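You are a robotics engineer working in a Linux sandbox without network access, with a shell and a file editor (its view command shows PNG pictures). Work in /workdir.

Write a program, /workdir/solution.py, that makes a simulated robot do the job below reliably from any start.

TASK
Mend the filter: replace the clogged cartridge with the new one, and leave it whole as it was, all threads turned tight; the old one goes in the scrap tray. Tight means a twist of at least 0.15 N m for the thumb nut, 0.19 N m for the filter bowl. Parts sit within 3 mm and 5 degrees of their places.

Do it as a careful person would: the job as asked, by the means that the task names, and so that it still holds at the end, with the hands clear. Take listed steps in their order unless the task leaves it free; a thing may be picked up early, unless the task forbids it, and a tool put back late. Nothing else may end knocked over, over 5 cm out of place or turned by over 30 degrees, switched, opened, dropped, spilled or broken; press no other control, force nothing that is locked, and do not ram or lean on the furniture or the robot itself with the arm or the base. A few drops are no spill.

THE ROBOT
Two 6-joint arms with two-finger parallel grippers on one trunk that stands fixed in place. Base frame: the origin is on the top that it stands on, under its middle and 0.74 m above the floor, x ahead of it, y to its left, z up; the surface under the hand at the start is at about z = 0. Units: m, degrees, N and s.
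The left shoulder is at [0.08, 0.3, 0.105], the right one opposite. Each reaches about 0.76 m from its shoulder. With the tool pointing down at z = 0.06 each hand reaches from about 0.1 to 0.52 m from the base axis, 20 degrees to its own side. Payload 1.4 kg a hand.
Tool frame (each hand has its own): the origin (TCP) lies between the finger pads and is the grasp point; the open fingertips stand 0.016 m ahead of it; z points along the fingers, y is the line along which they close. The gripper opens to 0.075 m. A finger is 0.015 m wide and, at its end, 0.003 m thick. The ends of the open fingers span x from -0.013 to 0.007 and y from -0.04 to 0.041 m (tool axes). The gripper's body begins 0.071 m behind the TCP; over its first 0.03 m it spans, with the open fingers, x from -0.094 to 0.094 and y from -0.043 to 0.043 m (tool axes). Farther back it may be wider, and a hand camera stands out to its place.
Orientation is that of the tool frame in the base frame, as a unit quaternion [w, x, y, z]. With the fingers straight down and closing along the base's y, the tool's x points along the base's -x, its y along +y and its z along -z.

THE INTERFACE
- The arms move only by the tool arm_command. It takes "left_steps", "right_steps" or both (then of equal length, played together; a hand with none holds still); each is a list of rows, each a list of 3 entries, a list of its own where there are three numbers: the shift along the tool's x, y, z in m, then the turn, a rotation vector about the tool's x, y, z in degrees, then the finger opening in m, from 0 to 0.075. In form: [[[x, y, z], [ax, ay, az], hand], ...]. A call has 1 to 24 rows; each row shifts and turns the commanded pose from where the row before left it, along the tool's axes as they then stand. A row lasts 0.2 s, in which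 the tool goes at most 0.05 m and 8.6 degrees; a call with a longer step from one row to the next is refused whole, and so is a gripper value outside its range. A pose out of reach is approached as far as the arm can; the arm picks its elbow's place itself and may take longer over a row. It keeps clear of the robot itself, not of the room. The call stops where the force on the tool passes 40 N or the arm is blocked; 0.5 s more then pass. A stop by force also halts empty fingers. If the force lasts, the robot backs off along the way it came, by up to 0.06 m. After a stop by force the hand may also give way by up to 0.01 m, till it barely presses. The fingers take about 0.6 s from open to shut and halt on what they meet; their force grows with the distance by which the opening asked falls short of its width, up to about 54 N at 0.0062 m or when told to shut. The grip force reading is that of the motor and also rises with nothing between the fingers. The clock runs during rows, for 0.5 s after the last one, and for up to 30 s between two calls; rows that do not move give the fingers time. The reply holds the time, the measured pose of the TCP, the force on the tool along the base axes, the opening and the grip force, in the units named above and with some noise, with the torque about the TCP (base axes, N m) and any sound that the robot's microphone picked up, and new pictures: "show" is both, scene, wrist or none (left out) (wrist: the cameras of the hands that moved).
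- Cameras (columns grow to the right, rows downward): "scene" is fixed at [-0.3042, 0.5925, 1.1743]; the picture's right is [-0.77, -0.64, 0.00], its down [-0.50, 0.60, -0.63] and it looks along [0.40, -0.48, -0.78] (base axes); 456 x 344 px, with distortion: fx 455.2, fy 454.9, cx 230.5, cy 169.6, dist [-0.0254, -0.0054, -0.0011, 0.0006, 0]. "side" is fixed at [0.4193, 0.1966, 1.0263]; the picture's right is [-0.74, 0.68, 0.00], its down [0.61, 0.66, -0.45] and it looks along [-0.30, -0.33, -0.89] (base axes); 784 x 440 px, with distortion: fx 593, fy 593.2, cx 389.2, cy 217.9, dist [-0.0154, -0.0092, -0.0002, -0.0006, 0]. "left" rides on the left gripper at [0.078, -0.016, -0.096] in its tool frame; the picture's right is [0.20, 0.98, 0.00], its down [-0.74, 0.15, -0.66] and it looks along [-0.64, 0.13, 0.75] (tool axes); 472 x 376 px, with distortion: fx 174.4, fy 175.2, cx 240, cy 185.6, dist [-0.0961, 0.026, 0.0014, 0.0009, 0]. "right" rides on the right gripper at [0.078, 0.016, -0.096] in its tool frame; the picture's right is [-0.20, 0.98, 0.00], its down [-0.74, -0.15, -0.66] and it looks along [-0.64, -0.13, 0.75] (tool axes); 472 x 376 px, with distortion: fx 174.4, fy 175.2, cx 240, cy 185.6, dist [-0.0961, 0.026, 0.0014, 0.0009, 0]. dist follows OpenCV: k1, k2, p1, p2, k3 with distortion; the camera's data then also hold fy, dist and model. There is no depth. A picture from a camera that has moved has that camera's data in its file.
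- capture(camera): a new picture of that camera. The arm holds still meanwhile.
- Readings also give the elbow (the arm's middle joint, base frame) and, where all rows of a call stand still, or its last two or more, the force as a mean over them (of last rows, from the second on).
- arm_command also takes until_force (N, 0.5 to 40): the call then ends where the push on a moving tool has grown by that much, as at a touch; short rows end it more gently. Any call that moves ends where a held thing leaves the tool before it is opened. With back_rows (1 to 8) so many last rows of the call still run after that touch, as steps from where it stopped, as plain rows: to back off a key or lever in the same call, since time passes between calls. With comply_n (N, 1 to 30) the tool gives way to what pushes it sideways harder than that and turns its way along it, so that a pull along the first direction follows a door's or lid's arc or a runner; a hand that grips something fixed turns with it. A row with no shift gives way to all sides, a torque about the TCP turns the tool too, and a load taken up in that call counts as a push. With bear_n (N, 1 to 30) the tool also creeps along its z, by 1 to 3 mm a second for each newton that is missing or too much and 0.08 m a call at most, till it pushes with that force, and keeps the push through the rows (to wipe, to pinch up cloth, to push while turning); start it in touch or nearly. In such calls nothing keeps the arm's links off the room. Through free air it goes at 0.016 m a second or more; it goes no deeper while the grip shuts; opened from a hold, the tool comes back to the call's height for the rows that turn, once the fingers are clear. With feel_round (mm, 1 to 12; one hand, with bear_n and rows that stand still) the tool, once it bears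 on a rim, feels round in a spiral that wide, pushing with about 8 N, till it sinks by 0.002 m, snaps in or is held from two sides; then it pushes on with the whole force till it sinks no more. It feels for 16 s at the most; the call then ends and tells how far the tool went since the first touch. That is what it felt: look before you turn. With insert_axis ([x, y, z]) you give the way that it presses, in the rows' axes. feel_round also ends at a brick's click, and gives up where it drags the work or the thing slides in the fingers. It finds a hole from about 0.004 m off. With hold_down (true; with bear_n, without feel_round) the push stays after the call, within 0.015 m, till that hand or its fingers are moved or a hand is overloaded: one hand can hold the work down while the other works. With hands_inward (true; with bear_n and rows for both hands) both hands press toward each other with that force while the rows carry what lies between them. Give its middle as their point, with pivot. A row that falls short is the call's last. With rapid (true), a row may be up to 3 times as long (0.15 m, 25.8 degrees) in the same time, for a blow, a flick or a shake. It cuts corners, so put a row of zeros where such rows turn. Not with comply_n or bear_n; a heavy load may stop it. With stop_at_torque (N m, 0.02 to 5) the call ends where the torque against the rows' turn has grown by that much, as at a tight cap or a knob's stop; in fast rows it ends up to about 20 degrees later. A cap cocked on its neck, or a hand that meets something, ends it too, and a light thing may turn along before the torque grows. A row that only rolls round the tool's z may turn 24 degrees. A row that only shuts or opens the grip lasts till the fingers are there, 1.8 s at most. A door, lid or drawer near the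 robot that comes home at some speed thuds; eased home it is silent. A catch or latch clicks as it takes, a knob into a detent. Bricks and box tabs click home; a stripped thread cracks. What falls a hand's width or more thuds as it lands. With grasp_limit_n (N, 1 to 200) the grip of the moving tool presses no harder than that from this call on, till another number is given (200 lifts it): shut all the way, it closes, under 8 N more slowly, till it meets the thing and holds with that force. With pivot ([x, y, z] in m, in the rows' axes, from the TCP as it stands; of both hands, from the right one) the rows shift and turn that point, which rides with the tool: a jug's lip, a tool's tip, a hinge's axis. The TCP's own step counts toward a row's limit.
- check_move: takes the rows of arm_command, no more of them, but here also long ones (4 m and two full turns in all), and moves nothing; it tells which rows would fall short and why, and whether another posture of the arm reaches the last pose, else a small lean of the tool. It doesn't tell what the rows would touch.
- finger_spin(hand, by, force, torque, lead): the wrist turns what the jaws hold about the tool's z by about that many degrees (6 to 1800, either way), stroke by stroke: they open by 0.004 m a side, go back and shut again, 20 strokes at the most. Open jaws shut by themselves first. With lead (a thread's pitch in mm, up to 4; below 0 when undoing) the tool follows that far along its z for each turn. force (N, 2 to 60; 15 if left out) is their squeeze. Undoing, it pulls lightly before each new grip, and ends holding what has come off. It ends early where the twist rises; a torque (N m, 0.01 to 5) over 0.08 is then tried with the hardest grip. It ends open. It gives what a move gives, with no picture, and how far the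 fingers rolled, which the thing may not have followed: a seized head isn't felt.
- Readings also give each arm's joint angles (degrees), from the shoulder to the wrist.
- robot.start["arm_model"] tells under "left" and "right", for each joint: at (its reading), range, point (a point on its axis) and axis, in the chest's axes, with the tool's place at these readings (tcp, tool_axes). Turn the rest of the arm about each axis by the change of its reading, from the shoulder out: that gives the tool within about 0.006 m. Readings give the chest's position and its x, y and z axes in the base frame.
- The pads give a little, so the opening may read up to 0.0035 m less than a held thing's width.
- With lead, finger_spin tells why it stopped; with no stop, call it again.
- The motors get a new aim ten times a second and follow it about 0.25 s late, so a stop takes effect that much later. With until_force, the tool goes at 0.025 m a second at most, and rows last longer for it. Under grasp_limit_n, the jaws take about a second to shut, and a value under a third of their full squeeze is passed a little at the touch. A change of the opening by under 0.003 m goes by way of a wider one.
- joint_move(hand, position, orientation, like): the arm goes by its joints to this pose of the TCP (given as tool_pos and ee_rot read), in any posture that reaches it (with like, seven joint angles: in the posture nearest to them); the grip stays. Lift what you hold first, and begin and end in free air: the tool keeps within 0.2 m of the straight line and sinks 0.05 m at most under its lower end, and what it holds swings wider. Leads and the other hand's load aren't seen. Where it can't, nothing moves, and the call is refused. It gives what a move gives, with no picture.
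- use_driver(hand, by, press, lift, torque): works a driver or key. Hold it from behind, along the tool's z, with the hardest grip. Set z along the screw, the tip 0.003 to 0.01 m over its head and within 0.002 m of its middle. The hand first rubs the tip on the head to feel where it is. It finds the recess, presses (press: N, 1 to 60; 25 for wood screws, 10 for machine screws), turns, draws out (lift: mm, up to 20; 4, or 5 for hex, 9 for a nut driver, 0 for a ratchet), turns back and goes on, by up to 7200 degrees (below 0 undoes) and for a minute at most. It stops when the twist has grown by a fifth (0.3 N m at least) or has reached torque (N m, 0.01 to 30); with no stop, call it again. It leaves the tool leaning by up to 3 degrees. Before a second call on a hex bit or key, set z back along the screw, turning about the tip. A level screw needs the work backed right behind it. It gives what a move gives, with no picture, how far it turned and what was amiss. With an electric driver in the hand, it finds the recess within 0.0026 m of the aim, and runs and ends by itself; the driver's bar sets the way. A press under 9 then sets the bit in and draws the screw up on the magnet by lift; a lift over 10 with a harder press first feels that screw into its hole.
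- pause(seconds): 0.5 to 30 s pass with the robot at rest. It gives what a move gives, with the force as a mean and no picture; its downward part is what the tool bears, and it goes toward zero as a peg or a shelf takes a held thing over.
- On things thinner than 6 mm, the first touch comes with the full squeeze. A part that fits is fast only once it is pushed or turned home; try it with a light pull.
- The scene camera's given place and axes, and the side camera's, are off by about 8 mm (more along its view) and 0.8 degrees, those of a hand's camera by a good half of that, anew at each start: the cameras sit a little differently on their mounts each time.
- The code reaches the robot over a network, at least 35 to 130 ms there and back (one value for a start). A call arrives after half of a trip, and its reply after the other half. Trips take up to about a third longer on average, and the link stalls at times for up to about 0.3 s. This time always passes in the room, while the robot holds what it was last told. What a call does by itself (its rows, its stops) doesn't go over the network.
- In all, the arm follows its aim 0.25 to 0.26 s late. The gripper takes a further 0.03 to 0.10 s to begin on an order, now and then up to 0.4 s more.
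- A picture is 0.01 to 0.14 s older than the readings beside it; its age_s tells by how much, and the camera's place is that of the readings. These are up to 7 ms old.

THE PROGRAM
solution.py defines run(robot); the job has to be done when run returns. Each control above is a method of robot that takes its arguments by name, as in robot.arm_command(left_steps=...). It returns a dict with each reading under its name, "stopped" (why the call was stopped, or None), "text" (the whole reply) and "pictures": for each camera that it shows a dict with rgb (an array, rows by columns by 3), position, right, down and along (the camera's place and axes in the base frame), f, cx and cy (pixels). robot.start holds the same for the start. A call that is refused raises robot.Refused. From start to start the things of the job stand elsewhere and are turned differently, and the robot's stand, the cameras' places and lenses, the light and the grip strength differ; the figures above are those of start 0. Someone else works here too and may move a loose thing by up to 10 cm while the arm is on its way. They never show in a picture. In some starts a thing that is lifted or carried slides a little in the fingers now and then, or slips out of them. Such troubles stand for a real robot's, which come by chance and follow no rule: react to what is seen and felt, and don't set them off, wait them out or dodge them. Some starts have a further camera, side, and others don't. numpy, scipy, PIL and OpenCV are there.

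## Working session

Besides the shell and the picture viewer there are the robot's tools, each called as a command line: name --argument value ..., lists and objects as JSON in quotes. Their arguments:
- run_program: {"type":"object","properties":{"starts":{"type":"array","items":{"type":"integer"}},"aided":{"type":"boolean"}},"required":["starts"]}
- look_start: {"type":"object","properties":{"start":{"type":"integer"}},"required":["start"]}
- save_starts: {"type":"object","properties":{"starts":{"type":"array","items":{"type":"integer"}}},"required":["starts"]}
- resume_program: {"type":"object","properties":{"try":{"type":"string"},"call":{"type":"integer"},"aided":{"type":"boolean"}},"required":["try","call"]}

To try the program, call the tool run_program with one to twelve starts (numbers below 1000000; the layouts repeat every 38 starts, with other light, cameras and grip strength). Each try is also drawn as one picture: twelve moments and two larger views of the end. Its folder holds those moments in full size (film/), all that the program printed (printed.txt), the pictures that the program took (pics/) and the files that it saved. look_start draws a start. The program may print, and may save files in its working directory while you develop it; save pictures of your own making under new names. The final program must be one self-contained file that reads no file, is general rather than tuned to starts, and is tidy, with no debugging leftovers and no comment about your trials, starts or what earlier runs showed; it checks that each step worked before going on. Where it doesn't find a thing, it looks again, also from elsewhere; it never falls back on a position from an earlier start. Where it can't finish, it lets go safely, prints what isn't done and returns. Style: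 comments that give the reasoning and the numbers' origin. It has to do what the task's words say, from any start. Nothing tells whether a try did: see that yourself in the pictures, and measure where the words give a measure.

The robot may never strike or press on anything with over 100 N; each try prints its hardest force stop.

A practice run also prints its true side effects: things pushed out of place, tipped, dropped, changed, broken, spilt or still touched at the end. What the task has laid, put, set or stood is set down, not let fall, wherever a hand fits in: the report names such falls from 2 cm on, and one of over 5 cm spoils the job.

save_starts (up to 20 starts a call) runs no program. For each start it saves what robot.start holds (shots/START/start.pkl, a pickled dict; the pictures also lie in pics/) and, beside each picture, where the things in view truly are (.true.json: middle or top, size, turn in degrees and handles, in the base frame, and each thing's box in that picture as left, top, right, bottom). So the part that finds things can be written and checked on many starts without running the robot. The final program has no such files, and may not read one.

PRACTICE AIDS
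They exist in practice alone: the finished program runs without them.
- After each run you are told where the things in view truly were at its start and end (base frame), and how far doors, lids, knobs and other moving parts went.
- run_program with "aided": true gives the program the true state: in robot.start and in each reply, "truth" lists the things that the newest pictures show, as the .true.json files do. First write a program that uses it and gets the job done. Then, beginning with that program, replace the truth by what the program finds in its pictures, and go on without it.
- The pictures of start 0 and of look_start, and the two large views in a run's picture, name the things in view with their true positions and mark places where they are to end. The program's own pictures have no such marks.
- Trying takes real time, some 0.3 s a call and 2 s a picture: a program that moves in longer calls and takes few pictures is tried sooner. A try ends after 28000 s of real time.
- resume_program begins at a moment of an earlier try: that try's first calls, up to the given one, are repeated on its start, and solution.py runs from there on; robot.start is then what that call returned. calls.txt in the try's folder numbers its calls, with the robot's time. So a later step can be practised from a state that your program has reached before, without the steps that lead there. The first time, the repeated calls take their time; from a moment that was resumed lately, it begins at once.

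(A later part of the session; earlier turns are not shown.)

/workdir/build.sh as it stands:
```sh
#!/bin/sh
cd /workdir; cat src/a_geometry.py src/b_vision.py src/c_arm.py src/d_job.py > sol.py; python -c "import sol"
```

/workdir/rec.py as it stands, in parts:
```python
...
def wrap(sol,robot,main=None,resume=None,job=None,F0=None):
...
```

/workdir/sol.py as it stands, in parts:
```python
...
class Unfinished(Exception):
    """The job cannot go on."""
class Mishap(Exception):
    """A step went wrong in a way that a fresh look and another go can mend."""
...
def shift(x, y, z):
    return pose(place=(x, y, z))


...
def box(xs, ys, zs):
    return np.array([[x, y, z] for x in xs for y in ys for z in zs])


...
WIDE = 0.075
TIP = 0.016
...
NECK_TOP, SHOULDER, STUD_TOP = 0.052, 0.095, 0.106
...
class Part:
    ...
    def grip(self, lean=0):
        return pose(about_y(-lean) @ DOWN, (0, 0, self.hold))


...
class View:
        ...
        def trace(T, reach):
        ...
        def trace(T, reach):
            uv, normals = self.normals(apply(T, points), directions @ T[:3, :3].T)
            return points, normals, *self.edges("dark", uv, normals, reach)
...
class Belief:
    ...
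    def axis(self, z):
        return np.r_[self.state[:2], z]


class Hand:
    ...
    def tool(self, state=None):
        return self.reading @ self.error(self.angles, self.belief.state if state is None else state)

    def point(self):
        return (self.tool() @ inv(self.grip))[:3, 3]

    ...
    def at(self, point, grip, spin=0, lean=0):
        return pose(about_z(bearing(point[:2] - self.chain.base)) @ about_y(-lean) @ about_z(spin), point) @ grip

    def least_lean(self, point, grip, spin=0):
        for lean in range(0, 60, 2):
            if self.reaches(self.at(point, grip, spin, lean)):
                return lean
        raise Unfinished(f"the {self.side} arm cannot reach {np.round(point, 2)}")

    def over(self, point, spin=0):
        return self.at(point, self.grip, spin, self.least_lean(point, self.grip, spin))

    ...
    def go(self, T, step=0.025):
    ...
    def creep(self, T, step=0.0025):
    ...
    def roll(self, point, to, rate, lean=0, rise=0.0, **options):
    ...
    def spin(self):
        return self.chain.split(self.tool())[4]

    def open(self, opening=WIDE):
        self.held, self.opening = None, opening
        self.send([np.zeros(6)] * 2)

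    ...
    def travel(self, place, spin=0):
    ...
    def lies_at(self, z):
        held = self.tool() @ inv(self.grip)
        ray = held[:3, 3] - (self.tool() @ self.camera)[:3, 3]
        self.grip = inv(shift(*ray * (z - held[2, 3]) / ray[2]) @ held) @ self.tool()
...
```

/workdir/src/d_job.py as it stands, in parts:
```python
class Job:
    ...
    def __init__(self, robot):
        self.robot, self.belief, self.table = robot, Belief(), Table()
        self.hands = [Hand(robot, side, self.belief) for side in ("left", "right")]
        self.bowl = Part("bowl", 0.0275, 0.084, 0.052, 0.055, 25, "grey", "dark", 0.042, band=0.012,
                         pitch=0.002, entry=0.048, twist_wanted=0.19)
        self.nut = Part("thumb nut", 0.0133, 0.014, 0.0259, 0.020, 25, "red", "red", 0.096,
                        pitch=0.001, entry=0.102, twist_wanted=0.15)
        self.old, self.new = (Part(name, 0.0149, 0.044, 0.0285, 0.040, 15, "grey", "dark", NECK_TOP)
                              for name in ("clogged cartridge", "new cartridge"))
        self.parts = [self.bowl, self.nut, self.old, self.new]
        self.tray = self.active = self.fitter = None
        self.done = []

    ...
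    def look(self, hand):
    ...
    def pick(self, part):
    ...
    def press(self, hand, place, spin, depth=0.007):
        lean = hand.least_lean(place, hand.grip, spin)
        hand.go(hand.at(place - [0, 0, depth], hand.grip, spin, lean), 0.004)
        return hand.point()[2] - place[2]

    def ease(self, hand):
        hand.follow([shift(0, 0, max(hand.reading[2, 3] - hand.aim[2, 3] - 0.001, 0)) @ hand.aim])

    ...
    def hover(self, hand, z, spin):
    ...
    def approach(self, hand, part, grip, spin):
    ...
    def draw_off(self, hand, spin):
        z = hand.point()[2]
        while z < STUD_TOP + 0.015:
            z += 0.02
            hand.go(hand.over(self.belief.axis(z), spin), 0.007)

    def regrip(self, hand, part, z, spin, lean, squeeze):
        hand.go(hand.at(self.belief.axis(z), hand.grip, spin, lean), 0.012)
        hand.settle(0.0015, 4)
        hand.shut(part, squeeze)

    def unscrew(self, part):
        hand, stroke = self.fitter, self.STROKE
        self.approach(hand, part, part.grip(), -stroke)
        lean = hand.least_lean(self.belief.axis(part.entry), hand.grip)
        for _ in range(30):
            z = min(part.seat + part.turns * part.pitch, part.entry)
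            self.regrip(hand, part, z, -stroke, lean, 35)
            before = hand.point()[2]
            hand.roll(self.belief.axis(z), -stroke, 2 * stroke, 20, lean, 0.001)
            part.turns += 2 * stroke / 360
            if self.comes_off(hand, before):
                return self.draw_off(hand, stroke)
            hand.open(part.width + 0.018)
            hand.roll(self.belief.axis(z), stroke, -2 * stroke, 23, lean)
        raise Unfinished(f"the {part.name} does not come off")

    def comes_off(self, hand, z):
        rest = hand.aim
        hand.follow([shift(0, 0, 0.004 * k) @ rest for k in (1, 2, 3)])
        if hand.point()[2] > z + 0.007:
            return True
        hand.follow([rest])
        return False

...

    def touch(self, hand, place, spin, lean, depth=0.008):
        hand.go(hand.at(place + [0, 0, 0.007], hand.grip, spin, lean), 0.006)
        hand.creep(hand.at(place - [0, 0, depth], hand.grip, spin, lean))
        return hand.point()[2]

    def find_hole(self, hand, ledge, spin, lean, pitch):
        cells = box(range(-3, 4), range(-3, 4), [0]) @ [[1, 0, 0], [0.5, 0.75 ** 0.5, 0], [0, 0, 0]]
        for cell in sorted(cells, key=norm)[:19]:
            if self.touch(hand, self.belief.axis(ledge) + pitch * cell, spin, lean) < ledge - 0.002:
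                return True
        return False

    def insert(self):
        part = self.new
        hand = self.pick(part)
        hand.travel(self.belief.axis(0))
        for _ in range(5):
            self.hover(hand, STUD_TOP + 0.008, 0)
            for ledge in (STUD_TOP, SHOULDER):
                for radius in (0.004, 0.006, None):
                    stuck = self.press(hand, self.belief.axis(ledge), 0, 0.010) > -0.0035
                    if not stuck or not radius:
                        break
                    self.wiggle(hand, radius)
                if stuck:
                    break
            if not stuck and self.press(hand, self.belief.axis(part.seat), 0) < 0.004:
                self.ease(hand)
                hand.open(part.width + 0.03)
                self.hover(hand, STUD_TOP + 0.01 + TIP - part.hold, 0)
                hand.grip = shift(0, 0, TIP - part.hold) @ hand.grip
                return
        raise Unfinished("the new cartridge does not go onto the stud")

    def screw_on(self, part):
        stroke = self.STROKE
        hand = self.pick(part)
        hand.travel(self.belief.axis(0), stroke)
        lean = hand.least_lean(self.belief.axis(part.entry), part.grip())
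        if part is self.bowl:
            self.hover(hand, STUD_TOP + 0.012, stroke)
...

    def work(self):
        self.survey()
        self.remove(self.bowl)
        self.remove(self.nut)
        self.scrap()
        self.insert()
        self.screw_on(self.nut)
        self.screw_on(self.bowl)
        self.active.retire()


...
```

resume_program --try "015_start0" --call 287 --aided true

```text
start 0: the program ran to its end; ended at 629 s after 133 calls; force stops 0; side effects: none; picture: runs/021_start0/film.png
truly, at the start (base frame, m): cartridge middle [0.235, -0.317, 0.022], turned 94.0 degrees; thumb nut middle [0.27, -0.1, 0.103], turned -90.0 degrees; filter bowl middle [0.27, -0.1, 0.084], turned -90.0 degrees; clogged cartridge middle [0.27, -0.1, 0.074], turned -90.0 degrees; scrap top [0.159, 0.061, 0.004], turned -125.0 degrees; leaflet middle [0.499, -0.218, 0.133], turned -90.0 degrees; dust mask middle [0.65, 0.4, 0.032], turned -70.0 degrees; scrap tray middle [0.159, 0.061, 0.018], turned -125.0 degrees
truly, at the end (base frame, m): cartridge middle [0.271, -0.1, 0.074], turned 85.0 degrees; thumb nut middle [0.27, -0.1, 0.103], turned 179.0 degrees; filter bowl middle [0.122, -0.121, 0.042], turned -13.0 degrees; clogged cartridge middle [0.153, 0.05, 0.026], turned -59.0 degrees; scrap top [0.159, 0.061, 0.004], turned -125.0 degrees; scrap tray middle [0.159, 0.061, 0.018], turned -125.0 degrees; leaflet middle [0.499, -0.218, 0.133], turned -90.0 degrees
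cpu 5 clock 629 looks 14
```

```bash
cd /workdir && grep -E 'RES' runs/021_start0/trace.txt | cut -c1-60; awk '/RES turns/{b=p} {b=b"\n"$0;p=$0} END{print b}' runs/021_start0/trace.txt | sed 's/ bowl \[.*//; s/truth new.*nut/nut/' | grep -v 'snap\|LOOK' | cut -c1-170 | head -50
```

```text
RES touch [  4.9   0.1 104.4]
RES lies [  4.3  -0.8 106. ] [ 0.7 -0.2 19.4]
RES hole True [ -0.3  -0.1 101.6]
RES pull 29 101.48321541068267 False
RES pull 10 101.51994193441422 False
RES pull -30 101.52377880159163 False
RES pull -100 101.29403087184478 False
RES turns 0.9155942088875058 None
RES turns 1.4703646429200754 None
RES turns 2.026201518293247 None
RES turns 2.5814048666180476 None
RES turns 3.13715180652975 None
RES turns 3.6943456873755114 None
RES turns 4.2497763080923665 None
RES turns 4.806022385364716 None
RES turns 5.362125034957681 None
RES turns 5.918986969317843 None
RES turns 6.10266753873352 stopped in row 10 (right hand): t
588.7 r roll n24 p [-0.4 -0.  96.2] sp34 lag [0. 0. 0.] 0.0 F [-1 -1  0] tz -0.02 op 25.8 20 stopped in row 10 (right hand): the torque grew by the amount asked; the comm
RES turns 6.10266753873352 stopped in row 10 (right hand): the torque grew by the amount asked; the commanded pose is now the measured one
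      nut [ 0.  0. 96.] y-141 t0.0
590.9 r open n2 p [-0.8 -0.8 94. ] sp34 lag [-0.5 -0.5 -0.1] -0.2 F [ 0 -1 -1] tz 0.01 op 43.7 0  
592.3 r roll n4 p [ 1.3 -1.9 95.1] sp100 lag [ 1.2 -1.6 -1. ] -0.0 F [-3 -2 -2] tz -0.07 op 43.7 0  
593.2 r regrip>go n1 p [ 0.9 -1.4 94.8] sp100 lag [ 0.9 -1.2 -1.3] -0.2 F [-2  0 -1] tz -0.08 op 43.7 0  
594.0 r regrip>settle n1 p [-0.3 -0.4 95.6] sp100 lag [-0.4 -0.2 -0.4] -0.4 F [ 1 -1  0] tz 0.00 op 43.7 0  
595.2 r regrip>shut n2 p [-0.   0.3 96.2] sp100 lag [-0.1  0.4  0.2] -0.4 F [0 0 1] tz 0.04 op 25.1 54  
596.2 r roll n2 p [-0.2  0.7 96.3] sp97 lag [-0.3  0.8  0.4] -1.8 F [4 3 1] tz 0.32 op 25.1 54  
597.2 r roll n2 p [-0.   0.3 96.2] sp92 lag [-0.1  0.4  0.3] -2.2 F [ 0 -1  0] tz 0.26 op 25.1 54  
      nut [ 0.  0. 96.] y-149 t0.0
599.3 r roll n2 p [-0.2 -0.7 94.9] sp88 lag [-0.3 -0.4 -1. ] -2.7 F [-2 -6 -1] tz 0.30 op 25.1 54  
600.3 r roll n2 p [-0.3 -0.7 95. ] sp83 lag [-0.3 -0.3 -1. ] -3.0 F [-2 -4  0] tz 0.41 op 25.1 54  
      nut [ 0.  0. 96.] y-157 t0.0
602.4 r roll n2 p [-0.1 -0.4 94.4] sp79 lag [-0.3  0.  -1.5] -3.6 F [ 0 -3 -1] tz 0.44 op 25.1 54  
603.4 r roll n2 p [-0.4 -0.5 94.5] sp74 lag [-0.5 -0.  -1.4] -4.3 F [-2 -7  0] tz 0.73 op 25.1 54  
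      nut [ 0.  0. 96.] y-165 t0.0
605.4 r roll n2 p [-0.7 -0.6 94.3] sp70 lag [-0.7 -0.1 -1.6] -4.9 F [-4 -6 -2] tz 0.75 op 25.5 53  
606.4 r roll n2 p [-0.3 -0.2 94.5] sp66 lag [-0.3  0.3 -1.4] -5.5 F [-3 -4 -2] tz 0.77 op 25.5 54  
      nut [ 0.  0. 96.] y-173 t0.0
608.5 r roll n2 p [ 0.3 -0.1 94.4] sp62 lag [ 0.2  0.5 -1.4] -6.5 F [-4 -4 -1] tz 0.87 op 25.5 54  
609.5 r roll n2 p [ 0.   0.1 94.5] sp56 lag [ 0.   0.7 -1.3] -6.1 F [-1  3  0] tz 1.02 op 25.5 54  
      nut [ 0.  0. 96.] y-179 t0.0
611.5 r roll n2 p [-0.4 -0.  94.1] sp50 lag [-0.4  0.7 -1.8] -5.4 F [-3 -6 -3] tz 0.84 op 25.8 54  
612.6 r roll n2 p [-0.7  0.4 94.3] sp45 lag [-0.7  1.  -1.5] -4.8 F [-6 -3 -3] tz 0.52 op 25.8 54  
      nut [ 0.  0. 96.] y-179 t0.0
614.6 r roll n2 p [-0.4 -0.6 92.9] sp39 lag [-0.4  0.5 -3. ] -4.2 F [ 0 -3  0] tz 0.52 op 25.5 54  
615.6 r roll n2 p [-0.   1.2 92.8] sp33 lag [ 0.1  2.1 -3.1] -3.4 F [ 0 -2  0] tz 0.43 op 25.1 55  
      nut [ 0.  0. 96.] y-179 t0.0
617.9 r roll n2 p [ 1.2  1.3 93. ] sp30 lag [ 1.3  2.5 -2.9] -4.9 F [5 3 0] tz 0.69 op 25.1 54  
618.9 r roll n2 p [ 0.1 -0.  92.9] sp26 lag [ 0.5  1.2 -3.1] -6.5 F [-3 -4 -1] tz 0.85 op 25.5 54  
      nut [ 0.  0. 96.] y-180 t0.0
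620.9 r roll n2 p [ 0.1 -0.2 93.5] sp21 lag [ 0.5  1.  -2.5] -6.4 F [-2 -2  0] tz 0.81 op 25.5 55  
622.0 r roll n2 p [-0.2 -0.8 93.5] sp16 lag [ 0.2  0.4 -2.5] -5.4 F [ 0 -2  1] tz 0.65 op 25.8 54  
      nut [ 0.  0. 96.] y180 t0.0
624.0 r roll n2 p [ 0.1 -0.1 95.2] sp10 lag [ 0.5  0.7 -0.9] -4.6 F [ 0 -1  0] tz 0.50 op 25.5 54  
625.0 r roll n2 p [-0.1 -0.2 95.3] sp3 lag [ 0.4  0.5 -0.9] -3.4 F [2 1 0] tz 0.49 op 25.1 54  
      nut [ 0.  0. 96.] y179 t0.0
627.1 r roll n2 p [-0.4 -0.3 95.1] sp-0 lag [ 0.3  0.5 -1.1] -4.6 F [2 1 1] tz 0.66 op 25.1 54  
628.3 r open n2 p [-1.2  1.2 95.6] sp-4 lag [-0.5  1.9 -0.7] -1.2 F [4 3 1] tz 0.07 op 44.1 0  
      nut [ 0.  0. 96.] y179 t0.0
state [ 269.  -101.2] [90.2  0.  -0.1  0.1  3.2  0.5  1.3] [ 0.1  0.2 -0.1  1.4 -1.5  1.2]
```

```bash
cd /workdir && python - <<'EOF'
s=open('src/d_job.py').read()
a=s.index("    def unscrew(self");b=s.index("    def comes_off(self")
s=s[:a]+'''    def unscrew(self, part):
        hand, stroke = self.fitter, self.STROKE
        self.approach(hand, part, part.grip(), -stroke)
        lean = hand.least_lean(self.belief.axis(part.entry), hand.grip)
        for _ in range(30):
            z = min(part.seat + part.turns * part.pitch, part.entry)
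            self.regrip(hand, part, z, -stroke, lean, part.squeeze)
            before = hand.point()[2]
            hand.roll(self.belief.axis(z), stroke, 20, lean, 0.001)
            part.turns += 2 * stroke / 360
            if self.comes_off(hand, before):
                return self.draw_off(hand, stroke)
            hand.open(part.width + 0.018)
            hand.roll(self.belief.axis(z), -stroke, 23, lean)
        raise Unfinished(f"the {part.name} does not come off")

'''+s[b:]
a=s.index("    def touch(self");b=s.index("    def work(self")
s=s[:a]+'''    def touch(self, hand, place, spin, lean, depth=0.008):
        hand.go(hand.at(place + [0, 0, 0.007], hand.grip, spin, lean), 0.006)
        hand.creep(hand.at(place - [0, 0, depth], hand.grip, spin, lean))
        return hand.point()[2]

    def gauge_on(self, hand, ledge, spin, lean):
        aside = self.belief.axis(ledge) + 0.0045 * hand.tool()[:3, 1] * [1, 1, 0]
        for depth in (0.008, 0.014):
            if self.touch(hand, aside, spin, lean, depth) > ledge - depth + 0.004:
                return hand.lies_at(ledge)
        raise Mishap(f"the {hand.held.name} met nothing")

    def find_hole(self, hand, ledge, spin, lean):
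        cells = box(range(-3, 4), range(-3, 4), [0]) @ [[1, 0, 0], [0.5, 0.75 ** 0.5, 0], [0, 0, 0]]
        for cell in sorted(cells, key=norm)[:19]:
            if self.touch(hand, self.belief.axis(ledge) + 0.0015 * cell, spin, lean) < ledge - 0.002:
                return
        raise Mishap(f"the {hand.held.name} does not go on")

    def leave(self, hand, part):
        hand.open(min(WIDE, part.width + 0.03))
        self.hover(hand, max(part.seat + part.height, STUD_TOP) + 0.01 + TIP - part.hold, hand.spin())
        hand.grip = shift(0, 0, TIP - part.hold) @ hand.grip

    def insert(self):
        part = self.new
        hand = self.pick(part)
        hand.travel(self.belief.axis(0))
        self.hover(hand, STUD_TOP + 0.012, 0)
        self.gauge_on(hand, STUD_TOP, 0, 0)
        for ledge in (STUD_TOP, SHOULDER):
            self.find_hole(hand, ledge, 0, 0)
        if self.press(hand, self.belief.axis(part.seat), 0) > 0.003:
            raise Mishap("the new cartridge does not go home")
        self.ease(hand)
        self.leave(hand, part)

    def screw_on(self, part):
        stroke = self.STROKE
        hand = self.pick(part)
        hand.travel(self.belief.axis(0), stroke)
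        lean = hand.least_lean(self.belief.axis(part.entry), part.grip())
        ledge = part.entry + 0.004
        self.hover(hand, STUD_TOP + 0.012, stroke)
        if part is self.bowl:
            for z in (0.1, 0.08):
                hand.go(hand.over(self.belief.axis(z), stroke), 0.01)
            self.hover(hand, ledge + 0.012, stroke)
        self.gauge_on(hand, ledge, stroke, lean)
        self.find_hole(hand, ledge, stroke, lean)
        before = hand.point()[2]
        hand.roll(self.belief.axis(part.entry - 0.005), -stroke, 8.8, lean, stop_at_torque=0.15)
        part.turns = (stroke - hand.spin()) / 360
        self.ease(hand)
        if self.comes_off(hand, before):
            raise Mishap(f"the {part.name} did not catch the thread")
        for _ in range(30):
            place = self.belief.axis(max(part.entry - part.turns * part.pitch, part.seat))
            hand.open(part.width + 0.018)
            hand.grip = part.grip()
            hand.roll(place, stroke, 23, lean)
            self.regrip(hand, part, place[2], stroke, lean, part.squeeze)
            stopped = hand.roll(place, 25 - stroke, 8.8, lean, -part.pitch / 2, stop_at_torque=part.twist_wanted)
            tight = stopped and self.prove(hand, part, lean)
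            part.turns += (stroke - hand.spin()) / 360
            if tight:
                self.look(hand)
                return self.leave(hand, part)
        raise Unfinished(f"the {part.name} does not get tight")

    def prove(self, hand, part, lean):
        twists = [0]
        for to in np.arange(hand.spin() - 3, -self.STROKE - 5, -3)[:12]:
            hand.roll(self.belief.axis(part.seat), to, 8, lean)
            twists.append(hand.torque)
            if min(twists[-2:]) > part.twist_wanted + 0.22:
                return True
        return False

'''+s[b:]
s=s.replace('0.052, 0.055, 25, "grey"','0.052, 0.055, 35, "grey"').replace('0.0259, 0.020, 25, "red"','0.0259, 0.020, 50, "red"')
open('src/d_job.py','w').write(s)
EOF
./build.sh; cat > solution.py <<'EOF'
import sys;sys.path.insert(0,'/workdir')
import sol,rec
def run(robot): rec.wrap(sol,robot)
EOF
cp solution.py wrap_solution.py
```

```text
(no output)
```

run_program --starts '[1,2,3,4,5,6,7,8,9,10,21,36]' --aided true

```text
start 1: the program ran to its end; ended at 751 s after 517 calls; force stops 0; side effects: none; picture: runs/022_start1/film.png
truly, at the start (base frame, m): cartridge middle [0.337, 0.106, 0.022], turned 2.0 degrees; thumb nut middle [0.22, 0.05, 0.103], turned -90.0 degrees; filter bowl middle [0.22, 0.05, 0.084], turned -90.0 degrees; clogged cartridge middle [0.22, 0.05, 0.074], turned -90.0 degrees; scrap top [0.221, 0.242, 0.004], turned -85.0 degrees; scrap tray middle [0.221, 0.242, 0.018], turned -85.0 degrees; leaflet middle [0.537, 0.106, 0.133], turned -71.0 degrees; dust mask middle [0.6, 0.55, 0.032], turned -70.0 degrees
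truly, at the end (base frame, m): cartridge middle [0.22, 0.05, 0.074], turned -35.0 degrees; thumb nut middle [0.22, 0.05, 0.103], turned -81.0 degrees; filter bowl middle [0.22, 0.05, 0.084], turned 23.0 degrees; clogged cartridge middle [0.22, 0.26, 0.026], turned -47.0 degrees; scrap top [0.221, 0.242, 0.004], turned -85.0 degrees; scrap tray middle [0.221, 0.242, 0.018], turned -85.0 degrees; leaflet middle [0.537, 0.106, 0.133], turned -71.0 degrees
cpu 20 clock 751 looks 41

start 2: the program ran to its end; ended at 372 s after 255 calls; force stops 0; side effects: none; picture: runs/022_start2/film.png
truly, at the start (base frame, m): cartridge middle [0.147, -0.226, 0.022], turned -3.0 degrees; thumb nut middle [0.27, -0.1, 0.103], turned -90.0 degrees; filter bowl middle [0.27, -0.1, 0.084], turned -90.0 degrees; clogged cartridge middle [0.27, -0.1, 0.074], turned -90.0 degrees; scrap top [0.224, 0.168, 0.004], turned -107.0 degrees; scrap tray middle [0.224, 0.168, 0.018], turned -107.0 degrees; leaflet middle [0.547, -0.076, 0.133], turned -102.0 degrees; dust mask middle [0.65, 0.4, 0.032], turned -70.0 degrees
truly, at the end (base frame, m): cartridge middle [0.147, -0.226, 0.022], turned -3.0 degrees; thumb nut middle [0.299, -0.274, 0.007], turned -174.0 degrees; filter bowl middle [0.123, -0.074, 0.042], turned -33.0 degrees; clogged cartridge middle [0.231, 0.187, 0.026], turned -64.0 degrees; scrap top [0.224, 0.168, 0.004], turned -107.0 degrees; scrap tray middle [0.224, 0.168, 0.018], turned -107.0 degrees; leaflet middle [0.547, -0.076, 0.133], turned -102.0 degrees
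EXC Mishap('the fingers missed the new cartridge') wrap>work>insert>pick>shut
cpu 10 clock 372 looks 20

start 3: the program ran to its end; ended at 726 s after 490 calls; force stops 0; side effects: none; picture: runs/022_start3/film.png
truly, at the start (base frame, m): cartridge middle [0.236, -0.211, 0.022], turned 38.0 degrees; thumb nut middle [0.22, -0.05, 0.103], turned -90.0 degrees; filter bowl middle [0.22, -0.05, 0.084], turned -90.0 degrees; clogged cartridge middle [0.22, -0.05, 0.074], turned -90.0 degrees; scrap top [0.244, 0.186, 0.004], turned -102.0 degrees; scrap tray middle [0.244, 0.186, 0.018], turned -102.0 degrees; dust mask middle [0.6, 0.45, 0.032], turned -70.0 degrees; leaflet middle [0.542, -0.009, 0.133], turned -101.0 degrees
truly, at the end (base frame, m): cartridge middle [0.22, -0.05, 0.074], turned 69.0 degrees; thumb nut middle [0.22, -0.05, 0.103], turned -62.0 degrees; filter bowl middle [0.22, -0.05, 0.084], turned 32.0 degrees; clogged cartridge middle [0.241, 0.194, 0.026], turned -54.0 degrees; scrap top [0.244, 0.186, 0.004], turned -102.0 degrees; scrap tray middle [0.244, 0.186, 0.018], turned -102.0 degrees; dust mask middle [0.6, 0.45, 0.032], turned -70.0 degrees
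cpu 20 clock 726 looks 40

start 4: the program ran to its end; ended at 765 s after 505 calls; force stops 0; side effects: none; picture: runs/022_start4/film.png
truly, at the start (base frame, m): cartridge middle [0.3, -0.207, 0.022], turned 0.0 degrees; thumb nut middle [0.27, 0.0, 0.103], turned -90.0 degrees; filter bowl middle [0.27, 0.0, 0.084], turned -90.0 degrees; clogged cartridge middle [0.27, 0.0, 0.074], turned -90.0 degrees; scrap top [0.225, 0.252, 0.004], turned -100.0 degrees; scrap tray middle [0.225, 0.252, 0.018], turned -100.0 degrees; leaflet middle [0.539, -0.114, 0.133], turned -98.0 degrees; dust mask middle [0.65, 0.5, 0.032], turned -70.0 degrees
truly, at the end (base frame, m): cartridge middle [0.269, 0.0, 0.074], turned 35.0 degrees; thumb nut middle [0.27, 0.0, 0.103], turned -79.0 degrees; filter bowl middle [0.27, 0.0, 0.084], turned 23.0 degrees; clogged cartridge middle [0.218, 0.245, 0.026], turned -54.0 degrees; scrap top [0.225, 0.252, 0.004], turned -100.0 degrees; scrap tray middle [0.225, 0.252, 0.018], turned -100.0 degrees; leaflet middle [0.539, -0.114, 0.133], turned -98.0 degrees
cpu 20 clock 765 looks 40

start 5: the program ran to its end; ended at 570 s after 393 calls; force stops 0; side effects: none; picture: runs/022_start5/film.png
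truly, at the start (base frame, m): cartridge middle [0.022, -0.121, 0.022], turned 113.0 degrees; thumb nut middle [0.17, -0.05, 0.103], turned -90.0 degrees; filter bowl middle [0.17, -0.05, 0.084], turned -90.0 degrees; clogged cartridge middle [0.17, -0.05, 0.074], turned -90.0 degrees; scrap top [0.233, 0.195, 0.004], turned -116.0 degrees; leaflet middle [0.498, 0.072, 0.133], turned -87.0 degrees; scrap tray middle [0.233, 0.195, 0.018], turned -116.0 degrees; dust mask middle [0.55, 0.45, 0.032], turned -70.0 degrees
truly, at the end (base frame, m): cartridge middle [0.022, -0.121, 0.022], turned 113.0 degrees; thumb nut middle [0.324, -0.07, 0.007], turned 99.0 degrees; filter bowl middle [0.277, -0.199, 0.042], turned -106.0 degrees; clogged cartridge middle [0.225, 0.188, 0.026], turned -50.0 degrees; scrap top [0.233, 0.195, 0.004], turned -116.0 degrees; scrap tray middle [0.233, 0.195, 0.018], turned -116.0 degrees; leaflet middle [0.498, 0.072, 0.133], turned -87.0 degrees
EXC Unfinished('the new cartridge could not be picked up') wrap>work>insert>pick
cpu 19 clock 570 looks 48

start 6: the program ran to its end; ended at 766 s after 518 calls; force stops 0; side effects: none; picture: runs/022_start6/film.png
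truly, at the start (base frame, m): cartridge middle [0.242, -0.028, 0.022], turned 179.0 degrees; thumb nut middle [0.332, 0.163, 0.103], turned -135.0 degrees; filter bowl middle [0.332, 0.163, 0.084], turned -135.0 degrees; clogged cartridge middle [0.332, 0.163, 0.074], turned -135.0 degrees; scrap top [0.467, 0.41, 0.004], turned -170.0 degrees; scrap tray middle [0.467, 0.41, 0.018], turned -170.0 degrees; leaflet middle [0.5, -0.011, 0.133], turned -130.0 degrees
truly, at the end (base frame, m): cartridge middle [0.333, 0.163, 0.074], turned -146.0 degrees; thumb nut middle [0.332, 0.163, 0.103], turned -118.0 degrees; filter bowl middle [0.332, 0.163, 0.084], turned -69.0 degrees; clogged cartridge middle [0.463, 0.408, 0.026], turned -92.0 degrees; scrap top [0.467, 0.41, 0.004], turned -170.0 degrees; scrap tray middle [0.467, 0.41, 0.018], turned -170.0 degrees
cpu 19 clock 766 looks 43

start 7: the program ran to its end; ended at 374 s after 272 calls; force stops 0; side effects: vf element is still touched; picture: runs/022_start7/film.png
truly, at the start (base frame, m): cartridge middle [0.142, -0.194, 0.022], turned 19.0 degrees; thumb nut middle [0.27, 0.0, 0.103], turned -90.0 degrees; filter bowl middle [0.27, 0.0, 0.084], turned -90.0 degrees; clogged cartridge middle [0.27, 0.0, 0.074], turned -90.0 degrees; scrap top [0.25, 0.205, 0.004], turned -116.0 degrees; scrap tray middle [0.25, 0.205, 0.018], turned -116.0 degrees; leaflet middle [0.607, -0.109, 0.133], turned -78.0 degrees; dust mask middle [0.65, 0.5, 0.032], turned -70.0 degrees
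truly, at the end (base frame, m): cartridge middle [0.272, 0.003, 0.116], turned -9.0 degrees; thumb nut middle [0.131, -0.065, 0.007], turned -130.0 degrees; filter bowl middle [0.277, -0.177, 0.042], turned -97.0 degrees; clogged cartridge middle [0.246, 0.193, 0.026], turned -67.0 degrees; scrap top [0.25, 0.205, 0.004], turned -116.0 degrees; scrap tray middle [0.25, 0.205, 0.018], turned -116.0 degrees; leaflet middle [0.607, -0.109, 0.133], turned -78.0 degrees
EXC Mishap('the new cartridge met nothing') wrap>work>insert>gauge_on
cpu 11 clock 374 looks 23

start 8: the program ran to its end; ended at 665 s after 458 calls; force stops 0; side effects: none; picture: runs/022_start8/film.png
truly, at the start (base frame, m): cartridge middle [0.326, -0.225, 0.022], turned 179.0 degrees; thumb nut middle [0.27, 0.0, 0.103], turned -90.0 degrees; filter bowl middle [0.27, 0.0, 0.084], turned -90.0 degrees; clogged cartridge middle [0.27, 0.0, 0.074], turned -90.0 degrees; scrap top [0.349, 0.197, 0.004], turned -87.0 degrees; scrap tray middle [0.349, 0.197, 0.018], turned -87.0 degrees; leaflet middle [0.57, 0.042, 0.133], turned -77.0 degrees; dust mask middle [0.65, 0.5, 0.032], turned -70.0 degrees
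truly, at the end (base frame, m): cartridge middle [0.269, 0.0, 0.074], turned -141.0 degrees; thumb nut middle [0.27, 0.0, 0.103], turned -49.0 degrees; filter bowl middle [0.122, 0.082, 0.042], turned -92.0 degrees; clogged cartridge middle [0.352, 0.204, 0.026], turned -53.0 degrees; scrap top [0.349, 0.197, 0.004], turned -87.0 degrees; scrap tray middle [0.349, 0.197, 0.018], turned -87.0 degrees; leaflet middle [0.57, 0.042, 0.133], turned -77.0 degrees
EXC Unfinished('the bowl could not be picked up') wrap>work>screw_on>pick
cpu 20 clock 665 looks 44

start 9: the program ran to its end; ended at 115 s after 82 calls; force stops 0; side effects: none; picture: runs/022_start9/film.png
truly, at the start (base frame, m): cartridge middle [0.331, -0.176, 0.022], turned -61.0 degrees; thumb nut middle [0.27, 0.0, 0.103], turned -90.0 degrees; filter bowl middle [0.27, 0.0, 0.084], turned -90.0 degrees; clogged cartridge middle [0.27, 0.0, 0.074], turned -90.0 degrees; scrap top [0.252, 0.239, 0.004], turned -118.0 degrees; scrap tray middle [0.252, 0.239, 0.018], turned -118.0 degrees; leaflet middle [0.56, 0.116, 0.133], turned -103.0 degrees; dust mask middle [0.65, 0.5, 0.032], turned -70.0 degrees
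truly, at the end (base frame, m): cartridge middle [0.331, -0.176, 0.022], turned -61.0 degrees; thumb nut middle [0.27, 0.0, 0.103], turned -90.0 degrees; filter bowl middle [0.161, 0.018, 0.027], turned -20.0 degrees; clogged cartridge middle [0.27, 0.0, 0.074], turned -90.0 degrees; scrap top [0.252, 0.239, 0.004], turned -118.0 degrees; scrap tray middle [0.252, 0.239, 0.018], turned -118.0 degrees; leaflet middle [0.56, 0.116, 0.133], turned -103.0 degrees
EXC Mishap('the bowl left the fingers') wrap>work>remove>park>set_down>go>follow>send>send
cpu 4 clock 115 looks 6

start 10: the program ran to its end; ended at 770 s after 497 calls; force stops 0; side effects: none; picture: runs/022_start10/film.png
truly, at the start (base frame, m): cartridge middle [0.168, 0.106, 0.022], turned 171.0 degrees; thumb nut middle [0.332, 0.163, 0.103], turned -135.0 degrees; filter bowl middle [0.332, 0.163, 0.084], turned -135.0 degrees; clogged cartridge middle [0.332, 0.163, 0.074], turned -135.0 degrees; scrap top [0.403, 0.369, 0.004], turned -126.0 degrees; scrap tray middle [0.403, 0.369, 0.018], turned -126.0 degrees; leaflet middle [0.525, -0.023, 0.133], turned -123.0 degrees
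truly, at the end (base frame, m): cartridge middle [0.332, 0.162, 0.074], turned -156.0 degrees; thumb nut middle [0.332, 0.163, 0.103], turned -121.0 degrees; filter bowl middle [0.332, 0.163, 0.084], turned -20.0 degrees; clogged cartridge middle [0.4, 0.361, 0.026], turned -97.0 degrees; scrap top [0.403, 0.369, 0.004], turned -126.0 degrees; scrap tray middle [0.403, 0.369, 0.018], turned -126.0 degrees
cpu 17 clock 770 looks 38

start 21: the program ran to its end; ended at 48 s after 35 calls; force stops 1, the hardest at 51 N; side effects: none; picture: runs/022_start21/film.png
truly, at the start (base frame, m): cartridge middle [0.31, 0.092, 0.022], turned -130.0 degrees; thumb nut middle [0.22, 0.1, 0.103], turned -90.0 degrees; filter bowl middle [0.22, 0.1, 0.084], turned -90.0 degrees; clogged cartridge middle [0.22, 0.1, 0.074], turned -90.0 degrees; scrap top [0.225, 0.367, 0.004], turned -54.0 degrees; scrap tray middle [0.225, 0.367, 0.018], turned -54.0 degrees; leaflet middle [0.553, 0.105, 0.133], turned -83.0 degrees; dust mask middle [0.6, 0.6, 0.032], turned -70.0 degrees
truly, at the end (base frame, m): cartridge middle [0.31, 0.092, 0.022], turned -130.0 degrees; thumb nut middle [0.22, 0.1, 0.103], turned -90.0 degrees; filter bowl middle [0.22, 0.1, 0.084], turned -90.0 degrees; clogged cartridge middle [0.22, 0.1, 0.074], turned -90.0 degrees; scrap top [0.225, 0.367, 0.004], turned -54.0 degrees; scrap tray middle [0.225, 0.367, 0.018], turned -54.0 degrees; leaflet middle [0.553, 0.105, 0.133], turned -83.0 degrees
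EXC Mishap('stopped in row 1 (left hand): the force on the tool passed its limit at 51 N (the readings are from after the stop); the commanded pose is now the measured one') wrap>work>remove>unscrew>regrip>settle>send>send
cpu 7 clock 48 looks 8

start 36: the program ran to its end; ended at 651 s after 450 calls; force stops 0; side effects: none; picture: runs/022_start36/film.png
truly, at the start (base frame, m): cartridge middle [0.349, -0.353, 0.022], turned -13.0 degrees; thumb nut middle [0.27, -0.2, 0.103], turned -90.0 degrees; filter bowl middle [0.27, -0.2, 0.084], turned -90.0 degrees; clogged cartridge middle [0.27, -0.2, 0.074], turned -90.0 degrees; scrap top [0.17, 0.064, 0.004], turned -114.0 degrees; leaflet middle [0.59, -0.297, 0.133], turned -109.0 degrees; dust mask middle [0.65, 0.3, 0.032], turned -70.0 degrees; scrap tray middle [0.17, 0.064, 0.018], turned -114.0 degrees
truly, at the end (base frame, m): cartridge middle [0.271, -0.2, 0.074], turned 23.0 degrees; thumb nut middle [0.27, -0.2, 0.103], turned -68.0 degrees; filter bowl middle [0.134, -0.126, 0.042], turned -4.0 degrees; clogged cartridge middle [0.167, 0.055, 0.026], turned -41.0 degrees; scrap top [0.17, 0.064, 0.004], turned -114.0 degrees; scrap tray middle [0.17, 0.064, 0.018], turned -114.0 degrees
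EXC Unfinished('the bowl could not be picked up') wrap>work>screw_on>pick
cpu 19 clock 651 looks 41
```

```bash
cd /workdir; cat > tr.sh <<'EOF'
#!/bin/bash
# tr.sh run n : last n lines before the traceback
sed '/^Traceback/,$d' runs/$1/trace.txt | grep -v '>snap n1' | tail -${2:-20} | cut -c1-${3:-170}
EOF
chmod +x tr.sh; echo ==2; ./tr.sh 022_start2 22; echo ==7; ./tr.sh 022_start7 34; echo ==9; ./tr.sh 022_start9 16
```

```text
==2
352.2 r insert>pick>open n2 p [-120.7 -126.5   73.1] sp61 lag [ 0.9 -1.2 39.7] -0.3 F [-1  1 -2] tz -0.04 op 59.5 0  
   LOOK 18 fixed fi:0.86/135 p [-122.1 -126.4   71.8]  
      truth new [-123. -126.    0.] y-3 t0.0 nut [  29. -174.    0.] y-174 t0.0 bowl [-147.   26.    0.] y-33 t0.0 old [-39. 287.   4.] y-64 t0.0
   SIGHT new cartridge [-123.2 -127.1    0. ] ['0.94']
355.5 r insert>pick>go n3 p [-120.3 -125.7   56.4] sp60 lag [ 1.9 -0.3 52. ] -0.3 F [-1  0 -1] tz -0.03 op 58.1 0  
356.3 r insert>pick>settle n1 p [-120.3 -125.6   56.3] sp60 lag [ 1.9 -0.3 51.9] -0.3 F [0 0 0] tz 0.03 op 58.1 0  
357.2 r insert>pick>settle n1 p [-120.3 -125.6   56.3] sp60 lag [ 1.9 -0.3 51.9] -0.3 F [0 0 0] tz -0.03 op 58.1 0  
358.0 r insert>pick>settle n1 p [-120.3 -125.6   56.3] sp60 lag [ 1.9 -0.3 51.9] -0.3 F [-1  0  0] tz 0.00 op 58.1 0  
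358.9 r insert>pick>settle n1 p [-120.3 -125.6   56.3] sp60 lag [ 1.9 -0.3 51.9] -0.3 F [-1  0  0] tz 0.01 op 58.1 0  
359.8 r insert>pick>settle n1 p [-120.3 -125.7   56.3] sp60 lag [ 1.9 -0.4 51.9] -0.3 F [ 0 -1  0] tz -0.01 op 58.1 0  
360.6 r insert>pick>settle n1 p [-120.3 -125.7   56.3] sp60 lag [ 1.9 -0.4 51.9] -0.3 F [0 0 0] tz -0.02 op 58.1 0  
   LOOK 19 fixed fi:0.87/134 p [-121.1 -126.1   55.5]  
      truth new [-123. -126.    0.] y-3 t0.0 nut [  29. -174.    0.] y-174 t0.0 bowl [-147.   26.    0.] y-33 t0.0 old [-39. 287.   4.] y-64 t0.0
   SIGHT new cartridge [-123.6 -127.5    0. ] ['0.95']
362.4 r insert>pick>go n1 p [-121.3 -126.3   53.2] sp60 lag [ 1.4 -0.5 52.1] -0.4 F [0 0 0] tz 0.01 op 58.1 0  
363.3 r insert>pick>settle n1 p [-121.4 -126.2   53.2] sp60 lag [ 1.3 -0.4 52.1] -0.4 F [0 0 1] tz -0.00 op 58.1 0  
364.1 r insert>pick>settle n1 p [-121.4 -126.2   53.2] sp60 lag [ 1.3 -0.4 52.1] -0.4 F [ 0 -1  0] tz 0.00 op 58.1 0  
365.0 r insert>pick>settle n1 p [-121.4 -126.3   53.2] sp60 lag [ 1.3 -0.5 52.1] -0.4 F [0 1 1] tz 0.03 op 58.1 0  
365.8 r insert>pick>settle n1 p [-121.4 -126.3   53.2] sp60 lag [ 1.3 -0.5 52.1] -0.4 F [0 0 1] tz 0.01 op 58.1 0  
366.7 r insert>pick>settle n1 p [-121.4 -126.3   53.1] sp60 lag [ 1.3 -0.5 52. ] -0.4 F [0 0 1] tz -0.05 op 58.1 0  
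367.6 r insert>pick>settle n1 p [-121.4 -126.3   53.1] sp60 lag [ 1.3 -0.5 52. ] -0.4 F [0 1 0] tz 0.02 op 58.1 0  
372.1 r insert>pick>shut n2 p [-120.9 -125.5   52.9] sp60 lag [ 1.8  0.2 51.8] -0.5 F [ 0 -2  0] tz 0.01 op 0.0 26  
==7
341.1 l insert>pick>settle n1 p [-129.9 -195.9   -0.3] sp60 lag [-0.4 -0.3 -0.1] -0.0 F [  2 -13   2] tz -0.06 op 58.5 0  
344.3 l insert>pick>shut n2 p [-128.3 -195.8    0.8] sp60 lag [1.2 0.  0.9] -0.1 F [0 1 0] tz 0.01 op 28.8 15  
345.7 l insert>pick>go n4 p [-128.4 -196.7   34.2] sp60 lag [ 1.1 -0.5  4.2] -0.2 F [-1  7 -2] tz 0.01 op 28.5 14  
   LOOK 20 fixed fi:0.81/237 fe:0.28/64 fe:0.65/68 fe:0.61/68 fe:0.24/69 fe:0.17/75 p [-128.  -197.1   26.1] held [ 17.5  -0.1  46.  -21.4]
      truth new [-127. -195.   28.] y25 t0.0 nut [-139.  -65.    0.] y-130 t0.0 bowl [   7. -177.    0.] y-97 t0.0 old [-24. 193.   4.] y-67 t0.0
348.9 l insert>travel>rise>go n8 p [-127.1 -196.7  137.8] sp62 lag [ 0.9  0.4 -2.2] 0.1 F [-2  9 -6] tz 0.03 op 28.5 14  
351.9 l insert>travel>go n12 p [-174.5  100.5  139.7] sp30 lag [ 2.4 -2.1 -0.5] -0.2 F [ 3 -3  3] tz 0.02 op 28.5 14  
353.3 l insert>travel>go n4 p [-95.3 137.1 138.8] sp-0 lag [-0.   0.7 -1.1] 0.0 F [-1 -1  0] tz 0.05 op 28.5 13  
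355.3 l insert>travel>go n7 p [  0.2   2.4 139.1] sp-0 lag [ 0.1  2.7 -1. ] 0.1 F [-2  6 -6] tz -0.04 op 28.5 12  
356.3 l insert>hover>go n2 p [  0.4   2.4 116.9] sp-0 lag [ 0.5  2.4 -1.1] 0.1 F [0 1 0] tz -0.02 op 28.5 12  
357.1 l insert>hover>settle n1 p [ -0.4   0.2 118.4] sp-0 lag [-0.4  0.4  0.4] 0.3 F [-1  2 -2] tz -0.04 op 28.5 13  
   LOOK 21 fixed fi:0.88/314 fe:0.72/71 fe:0.71/70 fe:0.70/71 fe:0.25/75 fe:0.20/84 p [  1.3   0.4 115. ] held [ 18.9  -0.   48.6 -23. ]
      truth new [  1.   1. 116.] y-10 t2.0 nut [-139.  -65.    0.] y-130 t0.0 bowl [   7. -177.    0.] y-97 t0.0 old [-24. 193.   4.] y-67 t0.0
358.8 l insert>hover>go n1 p [  0.3  -0.6 118. ] sp-0 lag [ 0.5 -0.5  0. ] 0.1 F [ 3 -2  1] tz -0.02 op 28.5 13  
   LOOK 22 fixed fi:0.89/314 fe:0.75/71 fe:0.76/71 fe:0.36/74 fe:0.25/80 fe:0.21/86 p [  0.5  -0.7 117.6] held [ 18.8   0.2  48.7 -22.9]
      truth new [  0.   1. 118.] y-10 t4.0 nut [-139.  -65.    0.] y-130 t0.0 bowl [   7. -177.    0.] y-97 t0.0 old [-24. 193.   4.] y-67 t0.0
360.8 l insert>gauge_on>touch>go n2 p [  1.4   0.8 111.8] sp0 lag [-1.9 -1.7 -1.1] -0.0 F [ 1 -2  2] tz -0.00 op 28.5 13  
361.5 l insert>gauge_on>touch>creep n1 p [  3.3   2.1 109.8] sp0 lag [-0.2 -0.4 -1. ] -0.3 F [ 1 -2  2] tz -0.01 op 28.5 12  
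362.3 l insert>gauge_on>touch>creep n1 p [  3.8   2.7 107.4] sp0 lag [ 0.4  0.2 -1.3] -0.3 F [ 1 -2  1] tz 0.02 op 28.5 12  
363.1 l insert>gauge_on>touch>creep n1 p [  3.9   2.5 106.1] sp0 lag [ 0.4 -0.  -0.4] -0.3 F [ 3 -5  3] tz 0.06 op 28.5 13  
363.8 l insert>gauge_on>touch>creep n1 p [  3.6   2.7 103.3] sp0 lag [ 0.2  0.2 -1.1] -0.3 F [ 1 -2  1] tz -0.01 op 28.5 13  
364.6 l insert>gauge_on>touch>creep n1 p [  3.7   2.3 101.4] sp0 lag [ 0.2 -0.2 -0.8] -0.3 F [ 2 -1  2] tz -0.02 op 28.5 12  
365.4 l insert>gauge_on>touch>creep n1 p [ 3.6  1.6 99.8] sp0 lag [ 0.1 -0.8 -0.3] -0.2 F [ 0 -2  1] tz -0.01 op 28.5 12  
366.1 l insert>gauge_on>touch>creep n1 p [ 3.6  2.4 97. ] sp0 lag [ 0.1  0.1 -0.9] -0.2 F [ 1 -2  1] tz 0.02 op 28.5 13  
367.3 l insert>gauge_on>touch>go n3 p [  3.5   1.8 112.8] sp0 lag [-0.1 -0.3 -0.3] -0.1 F [ 0  1 -5] tz -0.03 op 28.5 13  
368.1 l insert>gauge_on>touch>creep n1 p [  3.9   2.1 112.5] sp0 lag [ 0.2 -0.1  1.8] -0.2 F [ 0 -1  1] tz -0.01 op 28.5 13  
368.9 l insert>gauge_on>touch>creep n1 p [  3.1   2.8 109.9] sp0 lag [-0.5  0.6  1.6] -0.2 F [ 1 -1  1] tz 0.04 op 28.5 12  
369.6 l insert>gauge_on>touch>creep n1 p [  3.6   1.7 108.5] sp0 lag [-0.  -0.4  2.5] -0.1 F [ 0 -1  2] tz -0.01 op 28.5 13  
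370.4 l insert>gauge_on>touch>creep n1 p [  2.9   2.4 104.9] sp0 lag [-0.7  0.2  1.3] -0.2 F [1 0 1] tz 0.01 op 28.5 12  
371.2 l insert>gauge_on>touch>creep n1 p [  3.7   2.5 102.2] sp0 lag [0.1 0.2 0.8] -0.2 F [ 0  0 -1] tz 0.01 op 28.5 12  
371.9 l insert>gauge_on>touch>creep n1 p [  4.1   2.2 100.5] sp0 lag [ 0.5 -0.   1.5] -0.2 F [ 1 -1  2] tz 0.02 op 28.5 12  
372.7 l insert>gauge_on>touch>creep n1 p [ 3.7  2.  97.8] sp0 lag [ 0.1 -0.2  1.1] -0.2 F [ 0 -1  0] tz 0.01 op 28.5 13  
373.5 l insert>gauge_on>touch>creep n1 p [ 3.7  2.6 94.4] sp0 lag [0.2 0.3 0. ] -0.2 F [ 0 -2  1] tz 0.05 op 28.5 12  
374.2 l insert>gauge_on>touch>creep n1 p [ 3.6  2.2 93.7] sp0 lag [0.1 0.  1.7] -0.2 F [ 0 -2  4] tz 0.04 op 28.5 13  
==9
93.0 r remove>unscrew>open n2 p [-0.8  0.5 51.2] sp99 lag [ 0.3 -0.5  3.7] 0.5 F [0 0 0] tz 0.02 op 70.1 0  
95.5 r remove>unscrew>roll n10 p [ 0.   1.1 48.6] sp-100 lag [0.3 1.  2.2] 0.0 F [5 5 3] tz 0.07 op 70.1 0  
96.3 r remove>unscrew>regrip>go n1 p [ 0.6 -0.1 48. ] sp-100 lag [ 0.9 -0.   0.5] 0.0 F [1 1 0] tz -0.01 op 70.1 0  
98.0 r remove>unscrew>regrip>shut n2 p [ 0.3  0.4 48.7] sp-100 lag [0.5 0.3 1.2] 0.0 F [2 2 1] tz 0.01 op 51.2 36  
101.0 r remove>unscrew>roll n12 p [-1.4  0.4 52.1] sp100 lag [-0.2 -0.2  3.5] 0.4 F [1 2 1] tz -0.07 op 51.2 35  
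102.2 r remove>unscrew>comes_off n3 p [-1.6  0.3 60.2] sp100 lag [-0.2 -0.4 -0.4] 0.4 F [ 1  0 -2] tz -0.02 op 51.2 35  
103.3 r remove>unscrew>draw_off>go n3 p [-1.5  0.6 81. ] sp99 lag [-1.1  0.1  0.7] 0.4 F [ 2  0 -1] tz 0.00 op 51.2 35  
104.5 r remove>unscrew>draw_off>go n3 p [ -1.5   0.5 102.3] sp99 lag [-1.  -0.1  2.1] 0.4 F [-4 -6 -6] tz 0.02 op 51.2 35  
105.8 r remove>unscrew>draw_off>go n3 p [  0.4  -0.3 120.1] sp100 lag [ 1.  -0.4 -0.2] 0.4 F [3 6 3] tz -0.01 op 51.2 35  
106.9 r remove>unscrew>draw_off>go n3 p [  0.2   0.4 139.7] sp100 lag [ 0.8  0.6 -0.5] 0.3 F [-1 -1 -2] tz 0.03 op 51.2 35  
108.9 r remove>park>travel>go n7 p [ -96.2 -134.6  142.2] sp49 lag [-0.5  1.1  2.2] 0.3 F [1 2 2] tz 0.04 op 51.2 35  
110.5 r remove>park>travel>go n5 p [-149.9 -109.3  142. ] sp0 lag [ 1.5 -0.8  2. ] 0.2 F [1 3 3] tz 0.07 op 51.2 36  
111.5 r remove>park>travel>go n2 p [-137.9  -70.3  141.4] sp0 lag [ 1.6 -0.7  1.4] 0.3 F [-1 -3 -4] tz 0.02 op 51.2 35  
   LOOK 5 fixed fi:0.82/115 fe:0.89/97 fe:0.89/97 fe:0.89/96 fe:0.54/93 fe:0.46/92 p [-140.1  -72.9  144.3] held [ 2.6 -0.4 51.8 -2.5]
      truth new [  61. -176.    0.] y-61 t0.0 nut [ 0.  0. 96.] y-90 t0.0 bowl [-140.  -74.  138.] y-54 t6.0 old [ 0.  0. 52.] y-90 t0.0
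114.9 r remove>park>set_down>go n9 p [-140.   -68.6   35.7] sp-0 lag [0. 0. 0.] -0.0 F [2 4 0] tz 0.05 op 15.7 0 stopped in row 9 (right hand): the held thing left the to
```

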